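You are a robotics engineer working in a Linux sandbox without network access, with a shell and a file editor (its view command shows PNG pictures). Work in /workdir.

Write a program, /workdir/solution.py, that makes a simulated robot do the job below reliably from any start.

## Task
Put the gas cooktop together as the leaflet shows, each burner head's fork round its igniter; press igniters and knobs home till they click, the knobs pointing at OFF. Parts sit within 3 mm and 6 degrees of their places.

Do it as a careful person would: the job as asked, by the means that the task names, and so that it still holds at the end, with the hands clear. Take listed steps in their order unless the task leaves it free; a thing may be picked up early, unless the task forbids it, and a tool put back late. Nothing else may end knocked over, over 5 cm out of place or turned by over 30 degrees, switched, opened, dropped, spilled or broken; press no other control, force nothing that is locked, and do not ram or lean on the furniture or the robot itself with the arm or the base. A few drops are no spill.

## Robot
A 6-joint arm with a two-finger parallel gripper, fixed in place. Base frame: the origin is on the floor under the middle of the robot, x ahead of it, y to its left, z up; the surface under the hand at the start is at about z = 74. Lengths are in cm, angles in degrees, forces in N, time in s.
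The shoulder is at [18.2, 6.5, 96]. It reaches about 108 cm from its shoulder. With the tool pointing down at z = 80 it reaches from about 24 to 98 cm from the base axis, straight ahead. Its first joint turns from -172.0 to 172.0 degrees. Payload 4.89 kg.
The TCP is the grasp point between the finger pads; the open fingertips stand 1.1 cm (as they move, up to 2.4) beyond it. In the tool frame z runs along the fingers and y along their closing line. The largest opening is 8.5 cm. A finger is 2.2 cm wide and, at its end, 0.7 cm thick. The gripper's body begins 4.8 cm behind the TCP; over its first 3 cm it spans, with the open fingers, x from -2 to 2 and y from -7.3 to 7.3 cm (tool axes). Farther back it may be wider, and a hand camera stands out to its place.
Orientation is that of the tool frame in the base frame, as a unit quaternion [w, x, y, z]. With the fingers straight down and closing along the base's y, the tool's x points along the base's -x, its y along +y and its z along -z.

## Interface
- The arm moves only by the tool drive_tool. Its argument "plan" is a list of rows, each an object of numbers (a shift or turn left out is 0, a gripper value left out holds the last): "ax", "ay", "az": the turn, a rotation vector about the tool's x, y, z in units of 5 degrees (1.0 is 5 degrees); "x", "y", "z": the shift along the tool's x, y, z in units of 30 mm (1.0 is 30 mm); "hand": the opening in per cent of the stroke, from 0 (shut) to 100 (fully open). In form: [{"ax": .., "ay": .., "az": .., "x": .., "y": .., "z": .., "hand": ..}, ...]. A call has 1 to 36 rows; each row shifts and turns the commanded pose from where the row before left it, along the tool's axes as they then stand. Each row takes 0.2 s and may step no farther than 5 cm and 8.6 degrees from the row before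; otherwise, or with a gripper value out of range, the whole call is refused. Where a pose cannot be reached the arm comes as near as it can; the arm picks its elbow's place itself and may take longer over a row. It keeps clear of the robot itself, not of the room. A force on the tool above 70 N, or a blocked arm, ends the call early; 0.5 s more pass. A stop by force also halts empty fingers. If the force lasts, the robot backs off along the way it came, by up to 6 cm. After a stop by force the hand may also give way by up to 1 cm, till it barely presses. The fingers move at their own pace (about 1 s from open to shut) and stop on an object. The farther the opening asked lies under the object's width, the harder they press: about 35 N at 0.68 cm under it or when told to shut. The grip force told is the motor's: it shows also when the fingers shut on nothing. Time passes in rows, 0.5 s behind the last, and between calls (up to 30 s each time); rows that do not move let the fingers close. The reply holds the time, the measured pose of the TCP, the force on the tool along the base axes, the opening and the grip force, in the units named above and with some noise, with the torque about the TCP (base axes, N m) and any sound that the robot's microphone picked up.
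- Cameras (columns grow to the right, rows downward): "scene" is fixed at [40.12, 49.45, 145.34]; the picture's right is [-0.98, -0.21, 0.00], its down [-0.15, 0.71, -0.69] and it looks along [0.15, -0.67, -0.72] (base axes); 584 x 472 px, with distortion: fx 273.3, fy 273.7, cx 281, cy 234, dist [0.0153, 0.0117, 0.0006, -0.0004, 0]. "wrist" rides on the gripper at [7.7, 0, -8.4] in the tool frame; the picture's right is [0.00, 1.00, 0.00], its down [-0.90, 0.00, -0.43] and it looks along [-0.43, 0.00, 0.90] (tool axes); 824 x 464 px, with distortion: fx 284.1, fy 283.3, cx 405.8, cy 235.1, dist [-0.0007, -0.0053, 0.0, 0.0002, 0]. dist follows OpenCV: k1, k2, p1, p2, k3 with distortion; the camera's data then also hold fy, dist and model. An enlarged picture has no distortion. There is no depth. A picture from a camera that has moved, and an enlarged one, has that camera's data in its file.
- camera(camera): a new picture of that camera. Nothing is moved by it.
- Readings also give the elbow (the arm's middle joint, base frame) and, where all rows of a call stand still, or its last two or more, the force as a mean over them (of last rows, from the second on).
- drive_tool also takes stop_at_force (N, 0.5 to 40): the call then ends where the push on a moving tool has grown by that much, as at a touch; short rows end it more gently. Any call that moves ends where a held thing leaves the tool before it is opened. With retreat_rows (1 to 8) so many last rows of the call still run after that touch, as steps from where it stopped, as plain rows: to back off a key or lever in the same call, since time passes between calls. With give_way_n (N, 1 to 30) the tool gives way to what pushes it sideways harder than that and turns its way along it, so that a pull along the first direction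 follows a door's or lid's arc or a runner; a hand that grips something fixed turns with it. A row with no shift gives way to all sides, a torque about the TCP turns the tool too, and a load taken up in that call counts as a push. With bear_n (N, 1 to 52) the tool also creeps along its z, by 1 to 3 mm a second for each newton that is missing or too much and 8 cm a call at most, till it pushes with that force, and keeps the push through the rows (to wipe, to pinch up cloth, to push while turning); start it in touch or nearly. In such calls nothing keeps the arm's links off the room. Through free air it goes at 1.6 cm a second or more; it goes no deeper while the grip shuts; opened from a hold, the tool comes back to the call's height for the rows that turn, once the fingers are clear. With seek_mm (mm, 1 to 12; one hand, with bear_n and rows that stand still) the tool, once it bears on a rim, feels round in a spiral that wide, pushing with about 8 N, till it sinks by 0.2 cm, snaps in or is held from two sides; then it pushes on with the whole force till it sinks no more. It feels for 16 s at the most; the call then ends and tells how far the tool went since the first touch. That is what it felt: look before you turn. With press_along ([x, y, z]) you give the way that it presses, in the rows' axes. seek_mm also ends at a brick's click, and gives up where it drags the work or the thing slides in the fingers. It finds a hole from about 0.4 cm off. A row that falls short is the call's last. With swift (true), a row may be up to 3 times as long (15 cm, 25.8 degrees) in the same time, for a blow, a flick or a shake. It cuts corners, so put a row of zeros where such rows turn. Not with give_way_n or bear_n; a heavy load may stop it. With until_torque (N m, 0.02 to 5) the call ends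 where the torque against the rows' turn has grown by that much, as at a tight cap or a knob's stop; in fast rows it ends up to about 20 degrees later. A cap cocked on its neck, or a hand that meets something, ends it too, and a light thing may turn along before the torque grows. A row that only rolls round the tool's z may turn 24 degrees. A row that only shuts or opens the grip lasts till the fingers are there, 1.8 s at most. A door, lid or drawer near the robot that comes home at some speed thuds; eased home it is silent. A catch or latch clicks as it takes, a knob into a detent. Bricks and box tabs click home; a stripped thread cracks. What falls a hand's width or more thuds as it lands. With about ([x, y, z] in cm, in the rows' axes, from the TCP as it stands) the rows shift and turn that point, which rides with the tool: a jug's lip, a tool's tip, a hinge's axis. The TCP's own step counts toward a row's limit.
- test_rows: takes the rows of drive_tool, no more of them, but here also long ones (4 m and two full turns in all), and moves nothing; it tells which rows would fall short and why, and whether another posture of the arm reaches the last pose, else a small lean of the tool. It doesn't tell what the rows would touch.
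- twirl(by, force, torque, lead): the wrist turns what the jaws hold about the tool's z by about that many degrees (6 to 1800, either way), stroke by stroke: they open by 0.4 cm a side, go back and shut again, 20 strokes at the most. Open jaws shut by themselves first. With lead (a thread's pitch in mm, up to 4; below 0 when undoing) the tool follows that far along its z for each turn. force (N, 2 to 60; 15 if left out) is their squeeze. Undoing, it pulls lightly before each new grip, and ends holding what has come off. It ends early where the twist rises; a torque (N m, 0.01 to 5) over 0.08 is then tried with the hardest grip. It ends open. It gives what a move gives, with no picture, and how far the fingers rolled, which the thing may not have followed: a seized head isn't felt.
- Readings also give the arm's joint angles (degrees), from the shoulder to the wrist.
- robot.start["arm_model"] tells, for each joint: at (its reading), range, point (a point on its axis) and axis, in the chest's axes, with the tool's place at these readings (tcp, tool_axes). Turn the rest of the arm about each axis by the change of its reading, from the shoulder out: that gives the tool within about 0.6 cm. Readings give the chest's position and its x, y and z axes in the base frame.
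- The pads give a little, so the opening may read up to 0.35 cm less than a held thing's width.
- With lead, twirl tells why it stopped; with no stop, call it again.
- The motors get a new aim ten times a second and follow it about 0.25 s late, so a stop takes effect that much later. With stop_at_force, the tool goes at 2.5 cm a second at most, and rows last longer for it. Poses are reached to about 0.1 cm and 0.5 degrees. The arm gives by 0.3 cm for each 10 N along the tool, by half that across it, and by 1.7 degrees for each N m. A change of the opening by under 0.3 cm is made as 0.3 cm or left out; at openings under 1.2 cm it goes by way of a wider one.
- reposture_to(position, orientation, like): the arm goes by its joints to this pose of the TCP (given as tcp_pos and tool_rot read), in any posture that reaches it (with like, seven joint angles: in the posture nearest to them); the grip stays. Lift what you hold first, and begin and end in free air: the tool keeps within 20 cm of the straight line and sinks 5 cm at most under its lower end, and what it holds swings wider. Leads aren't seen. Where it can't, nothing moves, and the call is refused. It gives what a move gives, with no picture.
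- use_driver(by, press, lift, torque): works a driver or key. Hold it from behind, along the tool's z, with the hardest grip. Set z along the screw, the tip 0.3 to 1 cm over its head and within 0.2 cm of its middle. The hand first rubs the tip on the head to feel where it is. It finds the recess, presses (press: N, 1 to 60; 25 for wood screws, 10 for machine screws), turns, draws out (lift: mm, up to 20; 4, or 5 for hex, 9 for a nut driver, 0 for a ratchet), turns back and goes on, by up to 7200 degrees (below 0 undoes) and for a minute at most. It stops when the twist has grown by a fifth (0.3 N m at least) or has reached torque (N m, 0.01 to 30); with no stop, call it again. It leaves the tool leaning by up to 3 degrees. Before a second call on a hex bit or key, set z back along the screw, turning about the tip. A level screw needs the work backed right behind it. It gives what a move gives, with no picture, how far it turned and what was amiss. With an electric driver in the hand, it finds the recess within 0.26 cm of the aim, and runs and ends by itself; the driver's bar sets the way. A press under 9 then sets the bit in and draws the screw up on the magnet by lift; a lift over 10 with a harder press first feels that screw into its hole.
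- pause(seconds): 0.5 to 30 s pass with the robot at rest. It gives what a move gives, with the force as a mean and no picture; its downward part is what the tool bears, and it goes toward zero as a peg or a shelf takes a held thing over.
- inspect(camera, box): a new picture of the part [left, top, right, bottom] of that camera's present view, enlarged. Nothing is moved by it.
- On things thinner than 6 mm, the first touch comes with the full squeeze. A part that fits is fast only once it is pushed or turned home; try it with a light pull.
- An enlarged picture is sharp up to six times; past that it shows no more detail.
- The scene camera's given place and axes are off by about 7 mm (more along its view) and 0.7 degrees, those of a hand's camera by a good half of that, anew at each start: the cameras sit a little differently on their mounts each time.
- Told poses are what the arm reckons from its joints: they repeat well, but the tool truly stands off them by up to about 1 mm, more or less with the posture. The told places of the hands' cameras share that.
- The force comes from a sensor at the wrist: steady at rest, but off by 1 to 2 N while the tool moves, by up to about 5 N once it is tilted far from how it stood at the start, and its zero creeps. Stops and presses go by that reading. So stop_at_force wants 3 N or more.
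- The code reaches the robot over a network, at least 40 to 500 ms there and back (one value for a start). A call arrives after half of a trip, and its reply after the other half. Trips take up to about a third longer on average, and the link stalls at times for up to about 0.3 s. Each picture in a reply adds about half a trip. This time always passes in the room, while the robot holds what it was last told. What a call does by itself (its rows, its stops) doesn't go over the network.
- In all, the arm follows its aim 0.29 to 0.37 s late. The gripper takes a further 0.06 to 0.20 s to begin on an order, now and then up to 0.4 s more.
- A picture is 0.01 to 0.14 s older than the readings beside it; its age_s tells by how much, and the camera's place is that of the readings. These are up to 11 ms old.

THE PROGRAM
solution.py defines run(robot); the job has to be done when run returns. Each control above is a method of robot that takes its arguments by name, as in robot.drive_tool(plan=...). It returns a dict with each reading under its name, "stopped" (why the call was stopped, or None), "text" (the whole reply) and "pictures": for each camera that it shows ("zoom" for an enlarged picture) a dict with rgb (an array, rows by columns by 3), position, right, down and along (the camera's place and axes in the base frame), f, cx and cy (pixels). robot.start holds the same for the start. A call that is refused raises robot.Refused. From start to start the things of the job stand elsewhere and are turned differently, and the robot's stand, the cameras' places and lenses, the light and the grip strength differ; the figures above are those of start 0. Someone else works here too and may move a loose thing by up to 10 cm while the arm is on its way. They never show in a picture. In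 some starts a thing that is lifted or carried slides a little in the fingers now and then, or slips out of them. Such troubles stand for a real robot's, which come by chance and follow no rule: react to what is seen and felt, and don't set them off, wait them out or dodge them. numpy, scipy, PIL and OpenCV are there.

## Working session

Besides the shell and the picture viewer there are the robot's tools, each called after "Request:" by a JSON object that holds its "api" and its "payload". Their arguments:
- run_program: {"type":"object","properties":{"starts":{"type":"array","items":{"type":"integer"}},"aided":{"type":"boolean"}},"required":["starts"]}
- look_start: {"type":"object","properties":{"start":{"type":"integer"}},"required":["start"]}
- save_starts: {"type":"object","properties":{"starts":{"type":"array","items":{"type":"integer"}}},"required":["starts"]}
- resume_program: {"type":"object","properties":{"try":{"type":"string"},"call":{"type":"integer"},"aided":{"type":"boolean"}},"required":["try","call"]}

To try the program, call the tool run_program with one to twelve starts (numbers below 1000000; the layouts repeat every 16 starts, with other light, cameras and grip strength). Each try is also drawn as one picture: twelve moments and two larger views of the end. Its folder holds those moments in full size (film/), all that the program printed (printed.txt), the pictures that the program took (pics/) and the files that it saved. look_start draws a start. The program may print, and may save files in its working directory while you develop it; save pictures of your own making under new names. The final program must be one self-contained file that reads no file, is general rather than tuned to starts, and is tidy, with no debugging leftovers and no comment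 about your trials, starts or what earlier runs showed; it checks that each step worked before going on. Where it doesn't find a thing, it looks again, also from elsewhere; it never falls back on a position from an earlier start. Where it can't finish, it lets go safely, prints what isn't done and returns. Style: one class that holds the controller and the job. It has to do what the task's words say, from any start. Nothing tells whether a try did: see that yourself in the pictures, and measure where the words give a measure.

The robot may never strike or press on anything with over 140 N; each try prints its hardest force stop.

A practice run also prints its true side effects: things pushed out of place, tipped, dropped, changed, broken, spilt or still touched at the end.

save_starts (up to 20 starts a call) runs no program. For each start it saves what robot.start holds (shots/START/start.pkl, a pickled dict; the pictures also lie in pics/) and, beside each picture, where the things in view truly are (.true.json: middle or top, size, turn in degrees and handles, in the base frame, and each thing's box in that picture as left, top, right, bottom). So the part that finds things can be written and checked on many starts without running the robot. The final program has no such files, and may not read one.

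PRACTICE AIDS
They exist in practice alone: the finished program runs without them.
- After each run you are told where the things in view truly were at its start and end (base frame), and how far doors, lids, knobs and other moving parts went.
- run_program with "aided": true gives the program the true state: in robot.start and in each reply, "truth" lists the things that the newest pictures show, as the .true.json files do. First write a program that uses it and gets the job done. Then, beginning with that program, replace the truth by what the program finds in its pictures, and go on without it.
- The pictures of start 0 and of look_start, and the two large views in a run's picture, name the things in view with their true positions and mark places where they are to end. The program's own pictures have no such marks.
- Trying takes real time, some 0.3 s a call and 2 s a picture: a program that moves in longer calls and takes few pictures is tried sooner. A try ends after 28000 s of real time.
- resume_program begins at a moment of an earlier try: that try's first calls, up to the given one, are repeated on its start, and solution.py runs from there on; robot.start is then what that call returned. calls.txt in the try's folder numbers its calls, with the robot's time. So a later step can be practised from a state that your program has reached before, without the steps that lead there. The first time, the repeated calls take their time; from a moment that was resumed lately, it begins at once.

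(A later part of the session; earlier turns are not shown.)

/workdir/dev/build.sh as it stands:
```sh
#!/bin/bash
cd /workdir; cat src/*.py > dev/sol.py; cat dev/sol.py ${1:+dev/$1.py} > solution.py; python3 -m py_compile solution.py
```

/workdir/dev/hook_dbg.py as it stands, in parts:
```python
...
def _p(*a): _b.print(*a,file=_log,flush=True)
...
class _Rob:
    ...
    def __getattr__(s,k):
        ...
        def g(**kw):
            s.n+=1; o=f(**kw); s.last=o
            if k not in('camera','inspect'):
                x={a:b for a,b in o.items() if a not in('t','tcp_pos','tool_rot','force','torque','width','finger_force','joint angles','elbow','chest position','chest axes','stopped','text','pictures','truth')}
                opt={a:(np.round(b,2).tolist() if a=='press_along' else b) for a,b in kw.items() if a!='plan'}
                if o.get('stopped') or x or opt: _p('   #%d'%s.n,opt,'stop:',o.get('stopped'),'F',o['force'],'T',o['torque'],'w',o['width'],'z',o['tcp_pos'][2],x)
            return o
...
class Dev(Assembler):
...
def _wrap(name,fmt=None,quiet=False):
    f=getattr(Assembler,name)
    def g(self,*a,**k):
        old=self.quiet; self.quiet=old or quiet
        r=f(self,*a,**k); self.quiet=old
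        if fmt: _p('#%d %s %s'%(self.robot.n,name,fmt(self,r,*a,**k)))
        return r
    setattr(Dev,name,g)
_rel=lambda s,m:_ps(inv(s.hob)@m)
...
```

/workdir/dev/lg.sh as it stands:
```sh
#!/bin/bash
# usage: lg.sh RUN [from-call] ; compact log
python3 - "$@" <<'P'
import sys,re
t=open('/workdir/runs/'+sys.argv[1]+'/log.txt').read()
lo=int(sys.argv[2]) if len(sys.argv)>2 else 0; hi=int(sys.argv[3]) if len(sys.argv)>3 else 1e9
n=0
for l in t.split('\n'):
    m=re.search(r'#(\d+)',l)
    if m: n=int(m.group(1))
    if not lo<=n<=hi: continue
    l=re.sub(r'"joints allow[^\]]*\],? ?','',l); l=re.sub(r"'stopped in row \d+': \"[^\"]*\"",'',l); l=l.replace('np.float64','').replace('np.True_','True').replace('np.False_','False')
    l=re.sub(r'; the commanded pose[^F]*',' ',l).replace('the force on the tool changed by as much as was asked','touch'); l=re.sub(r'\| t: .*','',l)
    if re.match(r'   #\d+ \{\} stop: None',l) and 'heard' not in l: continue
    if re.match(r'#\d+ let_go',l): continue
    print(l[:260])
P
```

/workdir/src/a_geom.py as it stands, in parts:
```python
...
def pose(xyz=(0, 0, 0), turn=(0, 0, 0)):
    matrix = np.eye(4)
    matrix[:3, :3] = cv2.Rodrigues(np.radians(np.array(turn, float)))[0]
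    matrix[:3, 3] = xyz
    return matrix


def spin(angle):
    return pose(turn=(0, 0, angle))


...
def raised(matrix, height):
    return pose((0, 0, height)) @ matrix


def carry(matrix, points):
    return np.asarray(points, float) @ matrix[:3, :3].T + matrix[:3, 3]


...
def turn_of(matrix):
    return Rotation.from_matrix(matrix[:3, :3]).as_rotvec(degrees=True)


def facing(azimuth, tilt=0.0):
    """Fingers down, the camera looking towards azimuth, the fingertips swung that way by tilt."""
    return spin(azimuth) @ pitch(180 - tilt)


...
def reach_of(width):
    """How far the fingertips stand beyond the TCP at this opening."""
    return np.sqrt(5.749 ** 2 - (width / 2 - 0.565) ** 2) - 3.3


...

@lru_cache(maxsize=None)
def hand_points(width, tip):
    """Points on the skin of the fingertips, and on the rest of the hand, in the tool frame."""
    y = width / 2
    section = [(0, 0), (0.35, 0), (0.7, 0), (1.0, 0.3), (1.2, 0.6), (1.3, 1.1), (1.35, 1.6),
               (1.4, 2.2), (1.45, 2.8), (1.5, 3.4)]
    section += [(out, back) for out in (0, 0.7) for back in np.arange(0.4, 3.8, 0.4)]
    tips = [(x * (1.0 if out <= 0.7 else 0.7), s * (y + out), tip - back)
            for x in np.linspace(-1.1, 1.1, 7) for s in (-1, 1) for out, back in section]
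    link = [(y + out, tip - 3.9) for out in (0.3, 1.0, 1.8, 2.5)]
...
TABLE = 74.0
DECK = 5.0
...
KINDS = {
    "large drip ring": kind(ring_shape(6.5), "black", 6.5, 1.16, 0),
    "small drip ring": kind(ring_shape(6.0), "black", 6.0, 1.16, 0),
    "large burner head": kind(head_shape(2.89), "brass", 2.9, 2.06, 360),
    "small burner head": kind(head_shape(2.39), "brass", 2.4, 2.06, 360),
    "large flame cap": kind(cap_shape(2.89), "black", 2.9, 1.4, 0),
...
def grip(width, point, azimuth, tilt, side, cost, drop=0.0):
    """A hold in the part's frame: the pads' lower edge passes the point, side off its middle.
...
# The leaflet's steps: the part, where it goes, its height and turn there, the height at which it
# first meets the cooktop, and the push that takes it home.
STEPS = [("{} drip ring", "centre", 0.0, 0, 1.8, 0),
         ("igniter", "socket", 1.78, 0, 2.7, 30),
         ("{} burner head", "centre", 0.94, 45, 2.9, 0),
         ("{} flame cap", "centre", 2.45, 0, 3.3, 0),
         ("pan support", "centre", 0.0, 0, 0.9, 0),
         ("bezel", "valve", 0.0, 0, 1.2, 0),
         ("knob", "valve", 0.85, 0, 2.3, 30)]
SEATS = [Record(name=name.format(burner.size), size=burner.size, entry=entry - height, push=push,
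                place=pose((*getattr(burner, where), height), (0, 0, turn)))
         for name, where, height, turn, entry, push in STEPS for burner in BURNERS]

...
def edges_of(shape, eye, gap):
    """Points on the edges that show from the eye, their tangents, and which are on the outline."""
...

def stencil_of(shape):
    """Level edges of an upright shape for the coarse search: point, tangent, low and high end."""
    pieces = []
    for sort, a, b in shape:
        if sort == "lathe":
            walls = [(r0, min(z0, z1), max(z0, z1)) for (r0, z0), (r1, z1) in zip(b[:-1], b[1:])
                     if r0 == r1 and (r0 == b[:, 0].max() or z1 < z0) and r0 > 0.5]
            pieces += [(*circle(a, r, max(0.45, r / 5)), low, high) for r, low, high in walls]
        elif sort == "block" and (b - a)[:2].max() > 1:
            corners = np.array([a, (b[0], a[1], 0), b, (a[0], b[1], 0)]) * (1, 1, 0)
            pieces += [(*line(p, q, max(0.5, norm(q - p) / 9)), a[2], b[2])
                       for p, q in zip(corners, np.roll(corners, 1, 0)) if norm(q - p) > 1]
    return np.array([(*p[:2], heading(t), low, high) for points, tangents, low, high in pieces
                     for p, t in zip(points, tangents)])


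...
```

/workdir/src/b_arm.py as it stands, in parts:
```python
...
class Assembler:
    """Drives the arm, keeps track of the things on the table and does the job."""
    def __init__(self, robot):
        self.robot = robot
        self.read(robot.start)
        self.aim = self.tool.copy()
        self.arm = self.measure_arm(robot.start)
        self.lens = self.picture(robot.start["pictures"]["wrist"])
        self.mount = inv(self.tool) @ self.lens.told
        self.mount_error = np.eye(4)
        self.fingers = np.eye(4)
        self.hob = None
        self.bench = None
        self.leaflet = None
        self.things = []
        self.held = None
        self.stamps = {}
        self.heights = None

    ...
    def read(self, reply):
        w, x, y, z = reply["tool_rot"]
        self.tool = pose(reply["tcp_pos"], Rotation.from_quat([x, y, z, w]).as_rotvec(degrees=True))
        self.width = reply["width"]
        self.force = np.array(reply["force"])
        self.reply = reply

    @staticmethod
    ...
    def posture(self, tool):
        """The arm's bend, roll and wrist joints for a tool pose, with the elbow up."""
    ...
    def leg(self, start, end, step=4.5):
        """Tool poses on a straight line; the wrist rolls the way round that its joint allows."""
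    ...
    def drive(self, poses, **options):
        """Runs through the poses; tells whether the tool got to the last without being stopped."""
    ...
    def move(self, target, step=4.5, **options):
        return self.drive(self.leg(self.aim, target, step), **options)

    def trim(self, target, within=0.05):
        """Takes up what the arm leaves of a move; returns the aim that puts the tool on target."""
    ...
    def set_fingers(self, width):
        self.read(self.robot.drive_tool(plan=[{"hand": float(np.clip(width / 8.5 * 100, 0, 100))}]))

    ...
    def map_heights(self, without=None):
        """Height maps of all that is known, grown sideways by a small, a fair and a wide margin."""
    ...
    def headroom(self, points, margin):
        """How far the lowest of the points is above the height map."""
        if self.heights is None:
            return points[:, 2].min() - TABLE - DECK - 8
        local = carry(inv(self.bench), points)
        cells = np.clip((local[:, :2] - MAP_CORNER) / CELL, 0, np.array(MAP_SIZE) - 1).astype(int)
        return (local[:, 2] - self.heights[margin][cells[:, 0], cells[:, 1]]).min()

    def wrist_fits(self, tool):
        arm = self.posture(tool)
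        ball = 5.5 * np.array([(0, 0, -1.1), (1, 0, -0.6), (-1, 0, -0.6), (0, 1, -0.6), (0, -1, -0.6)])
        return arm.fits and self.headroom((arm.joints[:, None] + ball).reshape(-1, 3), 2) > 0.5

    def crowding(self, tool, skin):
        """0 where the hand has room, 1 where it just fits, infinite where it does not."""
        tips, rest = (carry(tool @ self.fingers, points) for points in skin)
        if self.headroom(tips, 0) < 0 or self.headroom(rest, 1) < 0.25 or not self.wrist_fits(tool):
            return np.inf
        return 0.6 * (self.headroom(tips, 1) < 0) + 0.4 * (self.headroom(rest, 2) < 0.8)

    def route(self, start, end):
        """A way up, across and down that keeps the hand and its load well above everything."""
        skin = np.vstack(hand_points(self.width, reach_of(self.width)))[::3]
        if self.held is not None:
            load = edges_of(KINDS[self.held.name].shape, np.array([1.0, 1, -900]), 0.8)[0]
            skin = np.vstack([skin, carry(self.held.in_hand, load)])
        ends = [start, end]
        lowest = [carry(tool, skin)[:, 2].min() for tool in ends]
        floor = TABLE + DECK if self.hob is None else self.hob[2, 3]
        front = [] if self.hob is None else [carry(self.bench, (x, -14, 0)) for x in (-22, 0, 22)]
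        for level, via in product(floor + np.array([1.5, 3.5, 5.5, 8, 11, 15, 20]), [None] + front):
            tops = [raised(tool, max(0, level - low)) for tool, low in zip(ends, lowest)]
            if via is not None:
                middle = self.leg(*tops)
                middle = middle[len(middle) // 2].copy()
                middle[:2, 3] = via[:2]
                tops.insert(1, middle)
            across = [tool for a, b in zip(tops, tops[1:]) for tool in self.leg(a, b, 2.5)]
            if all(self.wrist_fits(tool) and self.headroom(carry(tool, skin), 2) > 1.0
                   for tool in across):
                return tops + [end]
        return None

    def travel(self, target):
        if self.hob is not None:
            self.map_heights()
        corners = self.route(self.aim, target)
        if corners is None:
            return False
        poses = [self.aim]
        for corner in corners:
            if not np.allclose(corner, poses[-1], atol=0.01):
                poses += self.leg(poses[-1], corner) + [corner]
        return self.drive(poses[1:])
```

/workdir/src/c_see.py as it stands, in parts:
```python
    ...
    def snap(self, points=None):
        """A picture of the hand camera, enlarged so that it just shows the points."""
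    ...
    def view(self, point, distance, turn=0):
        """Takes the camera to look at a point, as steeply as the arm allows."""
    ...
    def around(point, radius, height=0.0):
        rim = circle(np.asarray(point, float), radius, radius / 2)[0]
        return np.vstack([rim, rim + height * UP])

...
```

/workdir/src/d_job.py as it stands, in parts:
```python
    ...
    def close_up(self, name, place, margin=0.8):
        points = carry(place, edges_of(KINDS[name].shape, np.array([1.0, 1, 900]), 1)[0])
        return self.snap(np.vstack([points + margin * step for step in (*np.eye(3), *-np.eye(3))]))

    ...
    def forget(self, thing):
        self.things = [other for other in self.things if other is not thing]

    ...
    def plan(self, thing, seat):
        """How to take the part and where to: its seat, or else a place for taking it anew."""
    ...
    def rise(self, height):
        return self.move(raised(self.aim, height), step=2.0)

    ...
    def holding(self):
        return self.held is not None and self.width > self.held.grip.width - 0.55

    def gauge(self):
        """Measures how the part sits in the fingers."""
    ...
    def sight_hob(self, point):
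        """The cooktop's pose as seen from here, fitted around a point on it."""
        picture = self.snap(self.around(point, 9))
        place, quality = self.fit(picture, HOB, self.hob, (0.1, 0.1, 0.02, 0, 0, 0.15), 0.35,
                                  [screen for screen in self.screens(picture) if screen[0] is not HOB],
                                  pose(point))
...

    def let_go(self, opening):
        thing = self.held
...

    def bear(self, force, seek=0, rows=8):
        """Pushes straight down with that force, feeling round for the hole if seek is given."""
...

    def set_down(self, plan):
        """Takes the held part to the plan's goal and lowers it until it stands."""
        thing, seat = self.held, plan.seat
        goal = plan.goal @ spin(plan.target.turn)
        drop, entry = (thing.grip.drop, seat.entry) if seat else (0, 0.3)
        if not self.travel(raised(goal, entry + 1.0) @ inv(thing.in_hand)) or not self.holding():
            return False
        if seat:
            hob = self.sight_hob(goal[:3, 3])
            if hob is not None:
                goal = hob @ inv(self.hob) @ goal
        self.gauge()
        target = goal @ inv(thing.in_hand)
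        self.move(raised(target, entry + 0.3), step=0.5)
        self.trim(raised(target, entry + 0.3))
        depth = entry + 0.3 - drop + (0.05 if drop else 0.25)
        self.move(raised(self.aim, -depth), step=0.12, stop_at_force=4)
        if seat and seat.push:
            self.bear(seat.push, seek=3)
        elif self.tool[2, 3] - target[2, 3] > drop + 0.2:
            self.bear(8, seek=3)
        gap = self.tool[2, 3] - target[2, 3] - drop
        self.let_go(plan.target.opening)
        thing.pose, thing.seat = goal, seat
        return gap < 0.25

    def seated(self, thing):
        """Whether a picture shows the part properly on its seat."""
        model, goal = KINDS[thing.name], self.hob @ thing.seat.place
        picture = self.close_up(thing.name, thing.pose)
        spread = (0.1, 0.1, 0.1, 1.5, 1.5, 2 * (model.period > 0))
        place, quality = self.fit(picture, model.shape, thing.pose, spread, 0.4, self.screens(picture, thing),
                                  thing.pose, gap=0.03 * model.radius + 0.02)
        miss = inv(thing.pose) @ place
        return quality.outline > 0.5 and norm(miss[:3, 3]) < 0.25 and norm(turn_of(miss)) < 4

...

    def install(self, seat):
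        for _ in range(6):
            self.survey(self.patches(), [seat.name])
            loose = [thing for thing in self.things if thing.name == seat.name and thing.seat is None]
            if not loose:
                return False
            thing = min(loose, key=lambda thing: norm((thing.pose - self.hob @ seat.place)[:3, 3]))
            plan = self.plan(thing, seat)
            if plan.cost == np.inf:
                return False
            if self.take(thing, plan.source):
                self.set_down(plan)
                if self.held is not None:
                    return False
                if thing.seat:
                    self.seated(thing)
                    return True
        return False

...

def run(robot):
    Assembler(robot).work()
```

View /workdir/v/a.png

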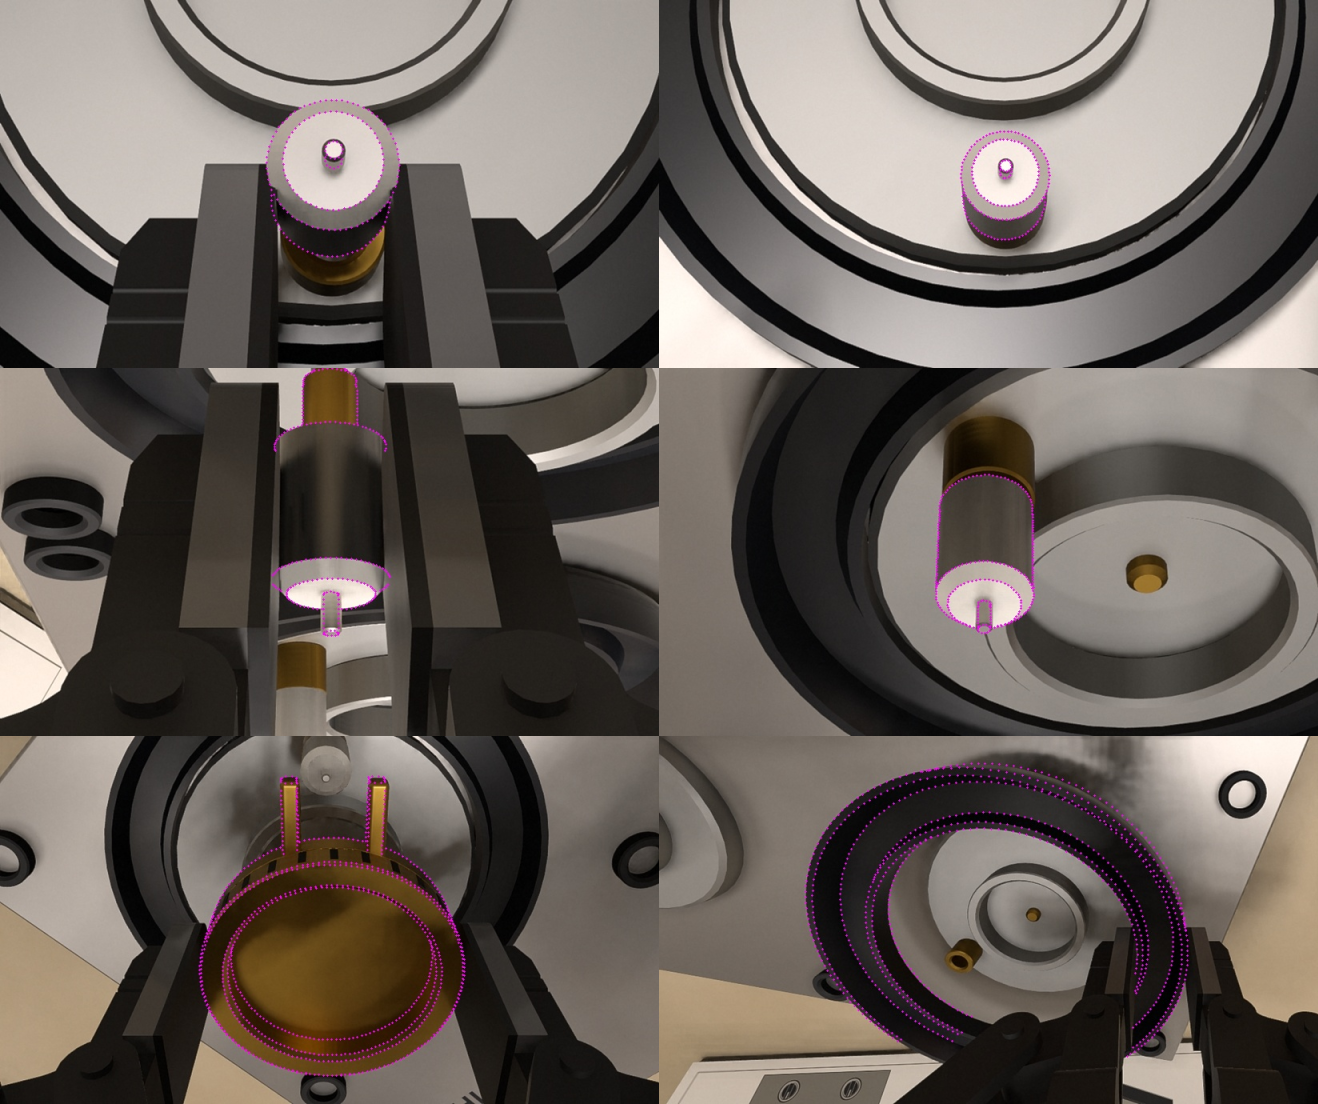

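```bash
cd /workdir
python3 - <<'E'
s=open('src/b_arm.py').read()
a=s.index('    def route(')
s=s[:a]+'''    def route(self, start, end):
        """A way up, across and down. A load goes just clear of things, so that it cannot fall far."""
        skin = np.vstack(hand_points(round(self.width, 1), reach_of(round(self.width, 1))))[::2]
        if self.held is not None:
            skin = np.vstack([skin, carry(self.held.in_hand, hull_of(self.held.name))])
        deck = TABLE + DECK if self.hob is None else self.hob[2, 3]
        front = [] if self.hob is None else [carry(self.bench, (x, -14, 0)) for x in (0, -22, 22)]
        ways = []
        for via in [None] + front:
            corners = [start, end]
            if via is not None:
                straight = self.leg(start, end, 1.0)
                corners.insert(1, straight[len(straight) // 2].copy())
                corners[1][:2, 3] = via[:2]
            way = [start] + [tool for a, b in zip(corners, corners[1:]) for tool in self.leg(a, b, 1.8)]
            heights = np.array([tool[2, 3] for tool in way])
            clear = heights + [1.4 - min(self.headroom(carry(tool, skin), 2), self.wrist_room(tool))
                               for tool in way]
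            if self.held is None:
                above = heights + [deck + 1.5 - carry(tool, skin)[:, 2].min() for tool in way]
                clear = np.maximum.reduce([clear, heights, above])
            clear = np.maximum.reduce([clear, np.r_[clear[1:], heights[-1]], np.r_[heights[0], clear[:-1]]])
            clear = np.minimum(np.maximum.accumulate(clear), np.maximum.accumulate(clear[::-1])[::-1])
            way = [raised(tool, lift) for tool, lift in zip(way, clear - heights)]
            if all(self.posture(tool).fits for tool in way[1:]):
                ways.append((clear.max() + 6 * (via is not None), way + [end]))
                if (clear - heights).max() < 12:
                    break
        return min(ways, key=lambda entry: entry[0])[1] if ways else None

    def travel(self, target):
        if self.hob is not None:
            self.map_heights()
        way = self.route(self.aim, target)
        if way is None:
            return False
        poses = [self.aim]
        if self.held is None:
            way = [tool for k, tool in enumerate(way) if k % 2 == 0 or k >= len(way) - 2]
        for tool in way:
            poses += self.leg(poses[-1], tool, 4.5 if self.held is None else 2.5)
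        return self.drive(poses[1:])
'''
s=s.replace('''    def wrist_fits(self, tool):
        arm = self.posture(tool)
        ball = 5.5 * np.array([(0, 0, -1.1), (1, 0, -0.6), (-1, 0, -0.6), (0, 1, -0.6), (0, -1, -0.6)])
        return arm.fits and self.headroom((arm.joints[:, None] + ball).reshape(-1, 3), 2) > 0.5
''','''    def wrist_room(self, tool):
        ball = 5.5 * np.array([(0, 0, -1.1), (1, 0, -0.6), (-1, 0, -0.6), (0, 1, -0.6), (0, -1, -0.6)])
        return self.headroom((self.posture(tool).joints[:, None] + ball).reshape(-1, 3), 2)
''')
s=s.replace("or not self.wrist_fits(tool):","or self.wrist_room(tool) < 0.5:")
s=s.replace('''        self.force = np.array(reply["force"])
''','''        self.force = np.array(reply["force"])
        self.sounds += str(reply.get("heard", ""))
''')
s=s.replace("        self.robot = robot\n","        self.robot = robot\n        self.sounds = \"\"\n")
open('src/b_arm.py','w').write(s)

s=open('src/a_geom.py').read()
s=s.replace('''def stencil_of(shape):''','''@lru_cache(maxsize=None)
def hull_of(name):
    """Points all over a part's edges."""
    eyes = [(1.0, 1, 900), (1.0, 1, -900), (900.0, 1, 1), (-900.0, 1, 1)]
    gap = 0.15 + KINDS[name].radius / 10
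    return np.vstack([edges_of(KINDS[name].shape, np.array(eye), gap)[0] for eye in eyes])


def stencil_of(shape):''')
s=s.replace('("igniter", "socket", 1.78, 0, 2.7, 30)','("igniter", "socket", 1.78, 0, 2.7, True)').replace('("knob", "valve", 0.85, 0, 2.3, 30)','("knob", "valve", 0.85, 0, 2.3, True)')
s=s.replace(', 1.8, 0),',', 1.8, False),').replace(', 2.9, 0),',', 2.9, False),').replace(', 3.3, 0),',', 3.3, False),').replace(', 0.9, 0),',', 0.9, False),').replace(', 1.2, 0),',', 1.2, False),')
s=s.replace("and the push that takes it home.","and whether it has to be pressed till it clicks.").replace("push=push","clicks=clicks").replace("entry, push in","entry, clicks in")
open('src/a_geom.py','w').write(s)

s=open('src/d_job.py').read()
s=s.replace('''        points = carry(place, edges_of(KINDS[name].shape, np.array([1.0, 1, 900]), 1)[0])
''','''        points = carry(place, hull_of(name))
''')
a=s.index('    def set_down('); b=s.index('    def seated(')
s=s[:a]+'''    def press_home(self):
        """Pushes harder and harder until the part clicks."""
        self.sounds = ""
        for force in (14, 22, 32):
            self.bear(force, rows=10)
            self.read(self.robot.pause(seconds=0.5))
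            if "snap" in self.sounds or "click" in self.sounds:
                return True
        return False

    def set_down(self, plan):
        """Takes the held part to the plan's goal and lowers it until it stands."""
        thing, seat = self.held, plan.seat
        goal = plan.goal @ spin(plan.target.turn)
        drop, entry = (thing.grip.drop, seat.entry) if seat else (0, 0.3)
        if not self.travel(raised(goal, entry + 1.0) @ inv(thing.in_hand)) or not self.holding():
            return False
        if seat:
            hob = self.sight_hob(goal[:3, 3])
            if hob is not None:
                goal = hob @ inv(self.hob) @ goal
        self.gauge()
        target = goal @ inv(thing.in_hand)
        self.move(raised(target, entry + 0.4), step=0.5)
        self.trim(raised(target, entry + 0.4))
        depth = entry + 0.4 - drop + (0.05 if drop else 0.25)
        self.sounds = ""
        self.move(raised(self.aim, -depth), step=0.12, stop_at_force=4)
        slack = drop + (0.45 if seat and seat.clicks else 0.2)
        for force, seek in ((5, 0), (8, 3)):
            if seat and self.holding() and self.tool[2, 3] - target[2, 3] > slack:
                self.bear(force, seek)
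        if not self.holding():
            return False
        down = self.tool[2, 3] - target[2, 3] < slack
        if down and seat and seat.clicks:
            down = "snap" in self.sounds or self.press_home()
        self.let_go(plan.target.opening)
        thing.pose, thing.seat = goal, seat
        return down

'''+s[b:]
s=s.replace('''                if self.held is not None:
                    return False
''','''                if self.held is not None:
                    if self.holding():
                        return False
                    self.lost(thing)
                    continue
''')
s=s.replace('''    def install(self, seat):''','''    def lost(self, thing):
        self.held = None
        self.forget(thing)
        self.rise(5)
        self.set_fingers(8.5)

    def install(self, seat):''')
open('src/d_job.py','w').write(s)

s=open('dev/hook_dbg.py').read()
s=s.replace("'pictures','truth')}","'pictures','truth') and 'allow' not in a and 'stopped in' not in a}")
s=s.replace("def run(robot):",'''_lost=Assembler.lost
def _lost2(self,thing):
    at=(self.tool@thing.in_hand); _p('#%d DROP %s at %s'%(self.robot.n,thing.name,_rel(self,at)))
    _lost(self,thing)
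    pics=[]; P=at[:3,3].copy(); P[2]=76
    for dist,turn in((42,0),(30,50),(30,-50)):
        if self.view(P,dist,turn):
            p=self.snap(self.around(P,dist*.45)); pics.append({k:v for k,v in vars(p).items() if k!='tone'})
    _pk.dump(dict(start={k:v for k,v in self.robot.start.items()},pics=pics,at=at,name=thing.name,things=[(t.name,t.pose,t.seat) for t in self.things],hob=self.hob,bench=self.bench,leaflet=self.leaflet,me=self.mount_error,fingers=self.fingers),open('drop%03d.pkl'%self.robot.n,'wb'))
Dev.lost=_lost2
_wrap('press_home',lambda s,r:(r,s.sounds))
def run(robot):''')
open('dev/hook_dbg.py','w').write(s)
E
dev/build.sh hook_dbg
```

```text
(no output)
```

Request:
{"api": "run_program", "payload": {"starts": [0,1]}}

```text
start 0: the program ran to its end; ended at 618 s after 375 calls; force stops 0; side effects: none; picture: runs/014_start0/film.png
truly, at the start (base frame, cm): two-burner cooktop body middle [65.8, -28.5, 77.6], turned -135.0 degrees; large drip ring middle [82.5, 16.3, 74.6], turned -15.0 degrees; large burner head middle [83.6, -6.7, 75.0], turned 146.0 degrees; large flame cap middle [68.0, 9.8, 74.7], turned -135.0 degrees; pan support middle [96.0, -0.4, 76.7], turned 44.0 degrees; chrome bezel middle [71.9, 0.1, 74.4], turned 148.0 degrees; small drip ring middle [21.6, -38.8, 74.6], turned 72.0 degrees; small burner head middle [58.1, -52.7, 75.0], turned 33.0 degrees; small flame cap middle [52.2, -47.5, 74.7], turned -17.0 degrees; pan support middle [36.6, -54.1, 76.7], turned 87.0 degrees; chrome bezel middle [39.4, -34.5, 74.4], turned 5.0 degrees; gas knob middle [65.6, -3.8, 75.5], turned 21.0 degrees; white igniter middle [56.9, -13.1, 74.6], turned -63.0 degrees; gas knob middle [46.9, -22.9, 75.5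], turned -40.0 degrees; white igniter middle [53.7, -15.2, 74.6], turned 155.0 degrees; igniter holder middle [50.7, -9.5, 74.8], turned -135.0 degrees
truly, at the end (base frame, cm): two-burner cooktop body middle [65.8, -28.5, 77.6], turned -135.0 degrees; large drip ring middle [74.2, -25.3, 79.6], turned -48.0 degrees; large burner head middle [74.2, -25.9, 81.0], turned -90.0 degrees; large flame cap middle [74.1, -25.3, 82.1], turned -179.0 degrees; pan support middle [74.1, -25.3, 81.7], turned 45.0 degrees; chrome bezel middle [65.6, -16.9, 79.4], turned 135.0 degrees; small drip ring middle [62.6, -37.0, 79.6], turned 117.0 degrees; small burner head middle [62.6, -37.7, 81.0], turned -89.0 degrees; small flame cap middle [62.6, -37.1, 82.1], turned 58.0 degrees; pan support middle [62.6, -37.0, 81.7], turned 135.0 degrees; chrome bezel middle [54.1, -28.5, 79.4], turned -9.0 degrees; gas knob middle [65.7, -16.8, 81.4], turned -135.0 degrees; white igniter middle [74.2, -29.0, 81.4], turned -92.0 degrees; gas knob middle [49.1, -24.6, 75.5], turned -49.0 degrees; white igniter middle [62.7, -40.2, 81.4], turned -178.0 degrees; gas cooktop leaflet middle [91.5, -45.0, 87.3], turned -117.0 degrees
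truly, parts that move: red mailer right inner wall turns from 90 (shut) to 0 (open) degrees: 0 at the start, 0 to 0 on the way, 0 at the end
Not done from here on: knob of the small burner

start 1: the program ran to its end; ended at 572 s after 349 calls; force stops 0; side effects: none; picture: runs/014_start1/film.png
truly, at the start (base frame, cm): two-burner cooktop body middle [71.1, -33.1, 77.6], turned -132.0 degrees; large drip ring middle [90.1, 11.0, 74.6], turned 66.0 degrees; large burner head middle [97.0, -24.5, 75.0], turned 19.0 degrees; large flame cap middle [86.1, -11.4, 74.7], turned -160.0 degrees; pan support middle [110.8, -10.3, 76.7], turned -112.0 degrees; chrome bezel middle [67.7, -2.5, 74.4], turned 143.0 degrees; small drip ring middle [32.0, -49.4, 74.6], turned -115.0 degrees; small burner head middle [57.1, -55.0, 75.0], turned 24.0 degrees; small flame cap middle [47.3, -44.9, 74.7], turned -108.0 degrees; pan support middle [43.3, -67.0, 76.7], turned -78.0 degrees; chrome bezel middle [64.3, -66.1, 74.4], turned -32.0 degrees; gas knob middle [75.2, -4.9, 75.5], turned -109.0 degrees; white igniter middle [64.7, -8.9, 74.6], turned -92.0 degrees; gas knob middle [44.9, -28.9, 75.5], turned 139.0 degrees; white igniter middle [56.1, -24.0, 74.6], turned -2.0 degrees
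truly, at the end (base frame, cm): two-burner cooktop body middle [71.1, -33.1, 77.6], turned -132.0 degrees; large drip ring middle [79.3, -29.5, 79.6], turned 39.0 degrees; large burner head middle [79.4, -30.2, 81.0], turned -87.0 degrees; large flame cap middle [79.4, -29.5, 82.1], turned 173.0 degrees; pan support middle [79.4, -29.5, 81.7], turned -132.0 degrees; chrome bezel middle [70.5, -21.4, 79.4], turned 131.0 degrees; small drip ring middle [68.4, -41.7, 79.6], turned -82.0 degrees; small burner head middle [68.3, -42.3, 81.0], turned -87.0 degrees; small flame cap middle [68.3, -41.6, 82.1], turned -90.0 degrees; pan support middle [68.3, -41.6, 81.7], turned -42.0 degrees; chrome bezel middle [59.4, -33.6, 79.4], turned -14.0 degrees; gas knob middle [70.5, -21.4, 81.4], turned -132.0 degrees; white igniter middle [68.5, -44.9, 81.4], turned -142.0 degrees; gas knob middle [59.5, -33.5, 81.4], turned -132.0 degrees; white igniter middle [79.6, -33.2, 81.4], turned -105.0 degrees; gas cooktop leaflet middle [97.4, -47.4, 87.3], turned -132.0 degrees
```

```bash
cd /workdir; dev/lg.sh 014_start0 41 | grep -v "stop_at_force': 5} stop: None\|fit#.* hob \|set_down True\|take (True" | cut -c1-200 | awk 'NR>22' | cut -c1-190
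```

```text
   fit#88 small drip ring d=(0.01 -0.00 -0.01|0.1 0.1 0.0) o0.84 i0.99 s0.74
   #94 {'stop_at_force': 4} stop: None F [0.8, 0.0, 0.0] T [-0.04, -0.03, -0.03] w 1.92 z 82.19 {}
   release part at (8.08 3.50 0.40|0.1 -0.1 -89.5) F [0.8 0.  0. ] w 1.92
   fit#98 small drip ring d=(-0.00 0.04 0.01|0.1 -0.0 0.0) o0.99 i0.95 s0.77
#98 seated True
#98 install ==== small small drip ring True t=168 cpu=32
#98 plan igniter at (-4.49 -16.74 -4.41|55.9 -76.8 55.9) cost 1.5 tilt 45->45 open 3.0 seat
   fit#100 igniter d=(0.07 0.02 0.10|-0.4 -0.0 -0.0) o1.00 i1.00 s1.00
   fit#107 igniter d=(-0.07 0.01 -0.00|0.3 0.3 -0.0) o1.00 i0.98 s1.00
   #113 {'stop_at_force': 4} stop: stopped in row 5: touch F [0.2, -1.8, 0.3] T [0.21, -0.08, -0.06] w 1.21 z 83.37 {}
   #114 {'bear_n': 5, 'press_along': [-0.71, 0.01, 0.71]} stop: None F [1.7, -0.8, 5.5] T [0.32, -0.12, -0.12] w 1.21 z 83.34 {'mean force': [0.31, -1.1, 3.97]}
   bear (5, 0) {} sank 0.03 part (-5.64 6.27 2.71|-0.2 0.2 45.0) 
   #115 {'bear_n': 8, 'press_along': [-0.71, 0.01, 0.71], 'seek_mm': 3} stop: stopped in row 8: it sank and bears again, or is held from two sides F [0.5, -1.0, 2.5] T [0.17, 0.0, 0.01] w 1.
   bear (8, 3) {} sank 0.64 part (-5.64 6.32 2.07|-0.5 -0.1 45.5) 
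   #116 {'bear_n': 14, 'press_along': [-0.71, 0.01, 0.71]} stop: None F [-0.7, 0.7, 12.8] T [0.4, -0.06, 0.0] w 1.21 z 82.56 {'mean force': [-0.16, 0.21, 11.86], 'heard': 'snap'}
   bear (14,) {'rows': 10} sank 0.14 part (-5.68 6.34 1.94|-0.5 0.2 45.5) 
   #117 {'seconds': 0.5} stop: None F [-0.8, 0.6, 12.9] T [0.42, -0.05, -0.01] w 1.21 z 82.56 {'mean force': [-0.78, 0.62, 12.91]}
#117 press_home (True, 'snap')
   release part at (-5.68 6.34 1.94|-0.5 0.2 45.5) F [-0.8  0.6 12.9] w 1.21
   fit#121 igniter d=(0.04 0.04 0.10|-0.1 -0.1 -0.0) o1.00 i1.00 s1.00
#121 seated True
#121 install ==== large igniter True t=203 cpu=33
#121 plan igniter at (-0.72 -18.60 -4.41|-54.8 -77.4 -54.8) cost 2.8 tilt 0->0 open 3.0 STAGE (9.56 -24.30 -4.40|119.1 -16.0 119.1)
   fit#123 igniter d=(0.03 -0.01 0.02|0.3 0.0 0.0) o0.96 i1.00 s1.00
   fit#130 igniter d=(0.01 -0.01 -0.00|0.4 -0.3 0.0) o0.99 i1.00 s1.00
   #133 {'stop_at_force': 4} stop: stopped in row 8: touch F [-0.6, 1.0, -0.2] T [-0.13, -0.08, 0.01] w 1.21 z 76.63 {}
   release part at (9.51 -24.31 -4.37|119.4 -16.6 119.2) F [-0.6  1.  -0.2] w 1.21
#136 plan igniter at (9.56 -24.30 -4.40|119.1 -16.0 119.1) cost 1.0 tilt 60->30 open 3.0 seat
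   fit#138 igniter d=(0.00 -0.11 0.19|-0.2 0.0 -0.0) o0.98 i0.97 s1.00
   fit#147 igniter d=(0.12 -0.02 -0.13|-0.8 1.0 0.0) o0.99 i0.98 s0.72
   #153 {'stop_at_force': 4} stop: stopped in row 13: touch F [-0.7, 0.4, 0.7] T [-0.09, -0.05, -0.05] w 1.15 z 83.25 {}
   #154 {'bear_n': 14, 'press_along': [0.49, 0.02, 0.87]} stop: None F [-3.8, 0.6, 13.5] T [0.17, -0.12, 0.02] w 1.15 z 83.1 {'mean force': [-2.93, 0.42, 12.32], 'heard': 'snap'}
   bear (14,) {'rows': 10} sank 0.15 part (10.54 5.92 1.77|0.3 0.6 0.1) 
   #155 {'seconds': 0.5} stop: None F [-3.4, 0.9, 13.2] T [0.15, -0.09, 0.02] w 1.15 z 83.1 {'mean force': [-3.46, 0.68, 13.47]}
#155 press_home (True, 'snap')
   release part at (10.54 5.92 1.77|0.3 0.6 0.1) F [-3.4  0.9 13.2] w 1.15
   fit#159 igniter d=(0.05 -0.03 0.07|-0.1 0.3 -0.0) o0.99 i1.00 s0.79
#159 seated True
#159 install ==== small igniter True t=269 cpu=37
#159 plan large burner head at (-28.17 -2.19 -4.95|0.0 0.0 -79.2) cost 0.9 tilt 0->0 open 7.6 seat
   fit#161 large burner head d=(0.01 -0.02 0.05|0.0 0.0 0.0) o0.99 i0.97 s1.00
   fit#169 large burner head d=(-0.00 -0.00 -0.02|0.1 -0.1 -0.1) o1.00 i0.97 s1.00
   #171 {'stop_at_force': 4} stop: stopped in row 22: touch F [-0.1, 0.6, 0.4] T [-0.11, -0.06, 0.0] w 5.8 z 82.89 {}
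   release part at (-8.23 3.66 0.98|0.2 0.1 44.7) F [-0.1  0.6  0.4] w 5.8
   fit#175 large burner head d=(-0.06 -0.02 0.05|-0.1 -0.2 -0.2) o0.99 i0.97 s0.98
#175 seated True
#175 install ==== large large burner head True t=297 cpu=38
#175 plan small burner head at (23.31 11.24 -4.98|0.0 0.0 167.4) cost 0.7 tilt 0->0 open 6.6 seat
   fit#177 small burner head d=(0.02 0.02 0.06|0.0 0.0 -0.0) o1.00 i0.99 s1.00
   fit#187 small burner head d=(-0.00 0.01 -0.01|-0.0 0.2 -0.7) o0.99 i0.96 s1.00
   #193 {'stop_at_force': 4} stop: stopped in row 16: touch F [2.7, 0.2, -1.2] T [-0.01, -0.03, 0.06] w 4.8 z 83.89 {}
   #194 {'bear_n': 5, 'press_along': [0.01, -0.0, 1.0]} stop: None F [3.2, 2.0, 3.8] T [-0.04, -0.01, 0.0] w 4.8 z 83.87 {'mean force': [3.1, 1.87, 3.65]}
   bear (5, 0) {} sank 0.02 part (8.17 3.66 1.73|0.3 -0.4 45.3) 
   #195 {'bear_n': 8, 'press_along': [0.01, -0.01, 1.0], 'seek_mm': 3} stop: stopped in row 8: it sank and bears again, or is held from two sides F [0.3, 0.9, 0.7] T [-0.08, -0.02, 0.02] w 4
   bear (8, 3) {} sank 0.76 part (8.05 3.65 0.97|-0.2 -0.2 44.7) 
   release part at (8.05 3.65 0.97|-0.2 -0.2 44.7) F [0.3 0.9 0.7] w 4.8
   fit#199 small burner head d=(0.03 -0.04 0.02|-0.1 -0.0 -0.3) o0.96 i0.98 s1.00
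#199 seated True
#199 install ==== small small burner head True t=334 cpu=38
#199 plan large flame cap at (-28.74 -25.47 -4.96|0.0 0.0 134.7) cost 0.5 tilt 0->0 open 7.6 seat
   fit#201 large flame cap d=(-0.01 0.04 0.06|0.0 0.0 0.0) o0.99 i0.97 s1.00
   fit#208 large flame cap d=(-0.03 0.01 0.01|-0.2 0.2 0.0) o1.00 i0.98 s1.00
   #211 {'stop_at_force': 4} stop: stopped in row 12: touch F [-0.1, 0.8, 0.3] T [-0.11, 0.0, 0.0] w 5.74 z 84.1 {}
   release part at (-8.26 3.54 2.49|0.2 0.2 90.3) F [-0.1  0.8  0.3] w 5.74
   fit#215 large flame cap d=(-0.00 -0.11 -0.02|0.1 -0.1 0.0) o1.00 i0.94 s1.00
#215 seated True
#215 install ==== large large flame cap True t=362 cpu=40
#215 plan small flame cap at (23.13 3.63 -4.98|0.0 0.0 134.7) cost 0.6 tilt 0->0 open 6.6 seat
   fit#217 small flame cap d=(-0.05 -0.06 0.06|0.0 0.0 0.0) o0.96 i0.92 s1.00
   fit#225 small flame cap d=(-0.16 0.01 -0.01|-0.1 0.0 0.0) o0.93 i0.97 s1.00
   #227 {'stop_at_force': 4} stop: stopped in row 13: touch F [-0.3, 1.1, -0.1] T [-0.12, -0.04, 0.0] w 4.68 z 84.24 {}
   release part at (8.18 3.60 2.47|0.0 -0.1 90.2) F [-0.3  1.1 -0.1] w 4.68
   fit#231 small flame cap d=(0.05 -0.12 -0.04|0.1 -0.3 0.0) o1.00 i0.97 s1.00
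#231 seated True
#231 install ==== small small flame cap True t=388 cpu=40
#231 plan pan support at (-41.26 1.52 -4.97|0.0 0.0 178.4) cost 0.5 tilt 0->0 open 2.5 seat
   fit#233 pan support d=(0.04 -0.00 0.03|0.0 0.0 -0.0) o0.93 i0.84 s1.00
   fit#241 pan support d=(0.03 0.00 -0.01|-0.1 -0.1 0.2) o0.97 i0.87 s0.64
   #245 {'stop_at_force': 4} stop: stopped in row 13: touch F [0.3, 0.2, -3.4] T [0.02, 0.02, -0.04] w 0.68 z 85.63 {}
   release part at (-8.23 3.53 0.07|0.0 0.1 -89.9) F [ 0.3  0.2 -3.4] w 0.68
   fit#249 pan support d=(0.05 0.09 0.04|-0.0 -0.1 0.0) o0.92 i0.91 s0.98
#249 seated True
#249 install ==== large pan support True t=417 cpu=42
#249 plan pan support at (38.81 -2.84 -4.97|-0.0 -0.0 -138.1) cost 0.5 tilt 0->0 open 2.5 seat
   fit#251 pan support d=(-0.10 -0.01 0.05|0.0 0.0 -0.0) o0.98 i0.82 s1.00
   fit#258 pan support d=(-0.08 0.02 -0.01|0.0 -0.1 -0.2) o0.95 i0.78 s0.87
   #261 {'stop_at_force': 4} stop: stopped in row 13: touch F [-0.3, 0.2, -2.8] T [-0.17, -0.15, 0.0] w 0.68 z 85.69 {}
   release part at (8.12 3.51 0.09|-0.2 0.1 89.9) F [-0.3  0.2 -2.8] w 0.68
   fit#265 pan support d=(-0.04 -0.09 0.06|0.1 0.1 -0.1) o0.93 i0.82 s0.99
#265 seated True
#265 install ==== small pan support True t=445 cpu=43
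#265 plan bezel at (-24.61 -15.92 -5.02|0.0 0.0 134.7) cost 0.5 tilt 0->0 open 6.8 seat
   fit#267 bezel d=(-0.04 0.01 0.05|0.0 0.0 -0.0) o1.00 i1.00 s1.00
   #273 {} stop: stopped in row 5: the held thing left the tool F [-0.3, 0.5, -0.9] T [-0.06, -0.03, 0.0] w 1.71 z 82.66 {}
#273 set_down False
#273 DROP bezel at (-21.45 -14.59 1.45|-0.1 -0.1 117.1)
#283 scan [((1.6), 'small flame cap'), ((1.77), 'bezel'), ((1.05), 'knob'), ((1.08), 'knob')]
   fit#284 knob d=(0.08 0.09 0.00|0.0 0.0 1.6) o0.44 i0.25 s1.00
   fit#284 small flame cap d=(0.04 0.02 0.03|0.0 0.0 0.0) o0.74 i0.44 s1.00
   fit#284 bezel d=(0.06 0.04 -0.02|0.0 0.0 0.0) o0.92 i0.96 s1.00
#284 note missing []
#284 plan bezel at (-24.68 -15.90 -5.02|0.0 0.0 134.7) cost 0.5 tilt 0->0 open 6.8 seat
   fit#286 bezel d=(-0.03 0.03 0.05|0.0 0.0 -0.0) o0.98 i1.00 s1.00
   fit#297 bezel d=(0.01 0.01 0.01|-0.0 -0.1 0.0) o0.91 i0.99 s0.95
   #303 {'stop_at_force': 4} stop: stopped in row 12: touch F [1.8, 1.6, -1.2] T [-0.14, 0.07, 0.02] w 4.84 z 81.77 {}
   #304 {'bear_n': 5, 'press_along': [0.01, -0.0, 1.0]} stop: None F [1.7, 2.8, 5.4] T [-0.14, 0.12, 0.0] w 4.84 z 81.2 {'mean force': [2.11, 2.46, 3.19]}
   bear (5, 0) {} sank 0.57 part (-8.22 -8.42 0.04|0.7 -0.2 105.1) 
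   release part at (-8.22 -8.42 0.04|0.7 -0.2 105.1) F [1.7 2.8 5.4] w 4.84
   fit#308 bezel d=(0.02 -0.04 0.02|-0.1 0.0 -0.0) o1.00 i1.00 s0.86
#308 seated True
#308 install ==== large bezel True t=510 cpu=46
#308 plan bezel at (22.88 -14.69 -5.03|0.0 0.0 134.7) cost 0.5 tilt 0->0 open 6.8 seat
   fit#310 bezel d=(0.03 0.07 0.07|0.0 0.0 0.0) o1.00 i1.00 s1.00
   fit#319 bezel d=(0.02 0.01 0.01|-0.0 0.2 0.0) o0.92 i1.00 s1.00
   #325 {'stop_at_force': 4} stop: stopped in row 11: touch F [0.3, 1.1, 0.3] T [-0.1, -0.04, 0.01] w 4.96 z 82.0 {}
   #326 {'bear_n': 5, 'press_along': [-0.0, 0.0, 1.0]} stop: None F [2.7, 2.0, 3.7] T [-0.07, 0.03, 0.0] w 4.96 z 81.3 {'mean force': [2.91, 1.62, 1.36]}
   bear (5, 0) {} sank 0.70 part (8.16 -8.42 0.05|0.0 0.1 89.8) 
   release part at (8.16 -8.42 0.05|0.0 0.1 89.8) F [2.7 2.  3.7] w 4.96
   fit#330 bezel d=(0.00 -0.00 0.02|-0.2 0.0 -0.0) o1.00 i0.99 s0.87
#330 seated True
#330 install ==== small bezel True t=541 cpu=47
#330 plan knob at (-17.39 -17.69 -4.99|0.0 0.0 155.0) cost 0.9 tilt 0->0 open 3.0 seat
   fit#332 knob d=(-0.07 0.08 0.02|0.0 0.0 0.5) o0.99 i0.95 s1.00
   fit#339 knob d=(-0.00 -0.20 -0.03|1.0 -0.1 0.1) o1.00 i0.97 s0.70
   #345 {'stop_at_force': 4} stop: stopped in row 8: touch F [0.7, 1.4, -0.5] T [-0.15, -0.07, 0.01] w 1.21 z 85.31 {}
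   #346 {'bear_n': 5, 'press_along': [-0.02, -0.01, 1.0]} stop: None F [3.7, 1.3, 1.8] T [-0.07, -0.14, -0.01] w 1.21 z 84.23 {'mean force': [2.05, 1.27, 0.59]}
   bear (5, 0) {} sank 1.08 part (-8.28 -8.42 1.00|0.4 0.1 -0.4) 
   #347 {'bear_n': 14, 'press_along': [-0.02, -0.01, 1.0]} stop: None F [1.0, 2.8, 13.9] T [-0.04, -0.05, -0.01] w 1.21 z 84.19 {'mean force': [1.32, 2.67, 12.41]}
   bear (14,) {'rows': 10} sank 0.04 part (-8.28 -8.42 0.96|0.4 0.1 -0.4) 
   #348 {'seconds': 0.5} stop: None F [1.3, 2.6, 13.7] T [-0.03, 0.0, -0.01] w 1.21 z 84.19 {'mean force': [1.03, 2.76, 13.69]}
   #349 {'bear_n': 22, 'press_along': [-0.02, -0.01, 1.0]} stop: None F [-0.6, 3.9, 20.6] T [-0.12, 0.07, 0.01] w 1.21 z 84.07 {'mean force': [-0.77, 3.86, 20.5], 'heard': 'snap'}
   bear (22,) {'rows': 10} sank 0.12 part (-8.31 -8.43 0.84|0.5 0.1 -0.2) 
   #350 {'seconds': 0.5} stop: None F [-0.7, 3.6, 20.6] T [-0.08, 0.05, 0.0] w 1.21 z 84.07 {'mean force': [-0.81, 3.59, 20.59]}
#350 press_home (True, 'snap')
   release part at (-8.31 -8.43 0.84|0.5 0.1 -0.2) F [-0.7  3.6 20.6] w 1.21
   fit#354 knob d=(-0.01 -0.01 0.01|0.4 -0.0 -0.3) o1.00 i0.96 s1.00
#354 seated True
#354 install ==== large knob True t=583 cpu=48
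#354 plan knob at (9.35 -17.56 -5.01|0.0 0.0 94.6) cost 1.1 tilt 0->0 open 1.8 seat
   fit#356 knob d=(0.01 0.02 0.02|0.0 0.0 0.1) o1.00 i0.97 s1.00
   #362 {} stop: stopped in row 7: the held thing left the tool F [0.1, 1.2, -0.2] T [-0.16, 0.02, -0.02] w 0.0 z 85.18 {}
#362 set_down False
#362 DROP knob at (9.00 -14.79 1.90|0.2 -0.3 66.0)
#372 scan [((1.2), 'small flame cap'), ((1.18), 'bezel'), ((1.82), 'knob')]
   fit#373 bezel d=(0.04 0.02 -0.00|0.0 0.0 0.0) o0.51 i0.41 s0.83
   fit#373 small flame cap d=(0.07 -0.09 0.00|0.0 0.0 0.0) o0.39 i0.50 s0.82
   fit#373 knob d=(-0.02 0.05 -0.01|0.0 0.0 -1.2) o0.94 i0.85 s1.00
#373 note missing []
#373 plan knob at (9.04 -14.77 -5.01|0.0 0.0 85.2) cost inf 
#373 install ==== small knob False t=614 cpu=49
```

```bash
cd /workdir
cat > dev/hook_x.py <<'E'


def run(robot):
    np.set_printoptions(precision=2,suppress=True,linewidth=170)
    a=Assembler(robot)
    def e(): m=inv(a.aim)@a.tool; return '%5.2f %5.2f %5.2f (%.1f)'%(*(a.tool[:3,3]-a.aim[:3,3]),norm(turn_of(m)))
    for P,az,tilt in (((74,-26,100),0,0),((85,-35,100),45,35),((62,-38,100),-60,0)):
        T=pose(P)@facing(az,tilt)
        a.move(T); out=['big '+e()]
        for d,step in ((.7,.5),(.3,.12),(.3,.12),(.45,.15),(.6,.3),(.24,.06),(1.2,.12),(.5,.25)):
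            a.move(raised(a.aim,-d),step=step); out.append('%.2f/%.2f '%(d,step)+e())
        a.move(raised(a.aim,-1),step=.12,stop_at_force=4); out.append('saf '+e())
        print(' | '.join(out))
    a.drive([a.aim]*2,bear_n=3); print(a.reply['text'])
E
dev/build.sh hook_x
```

```text
(no output)
```

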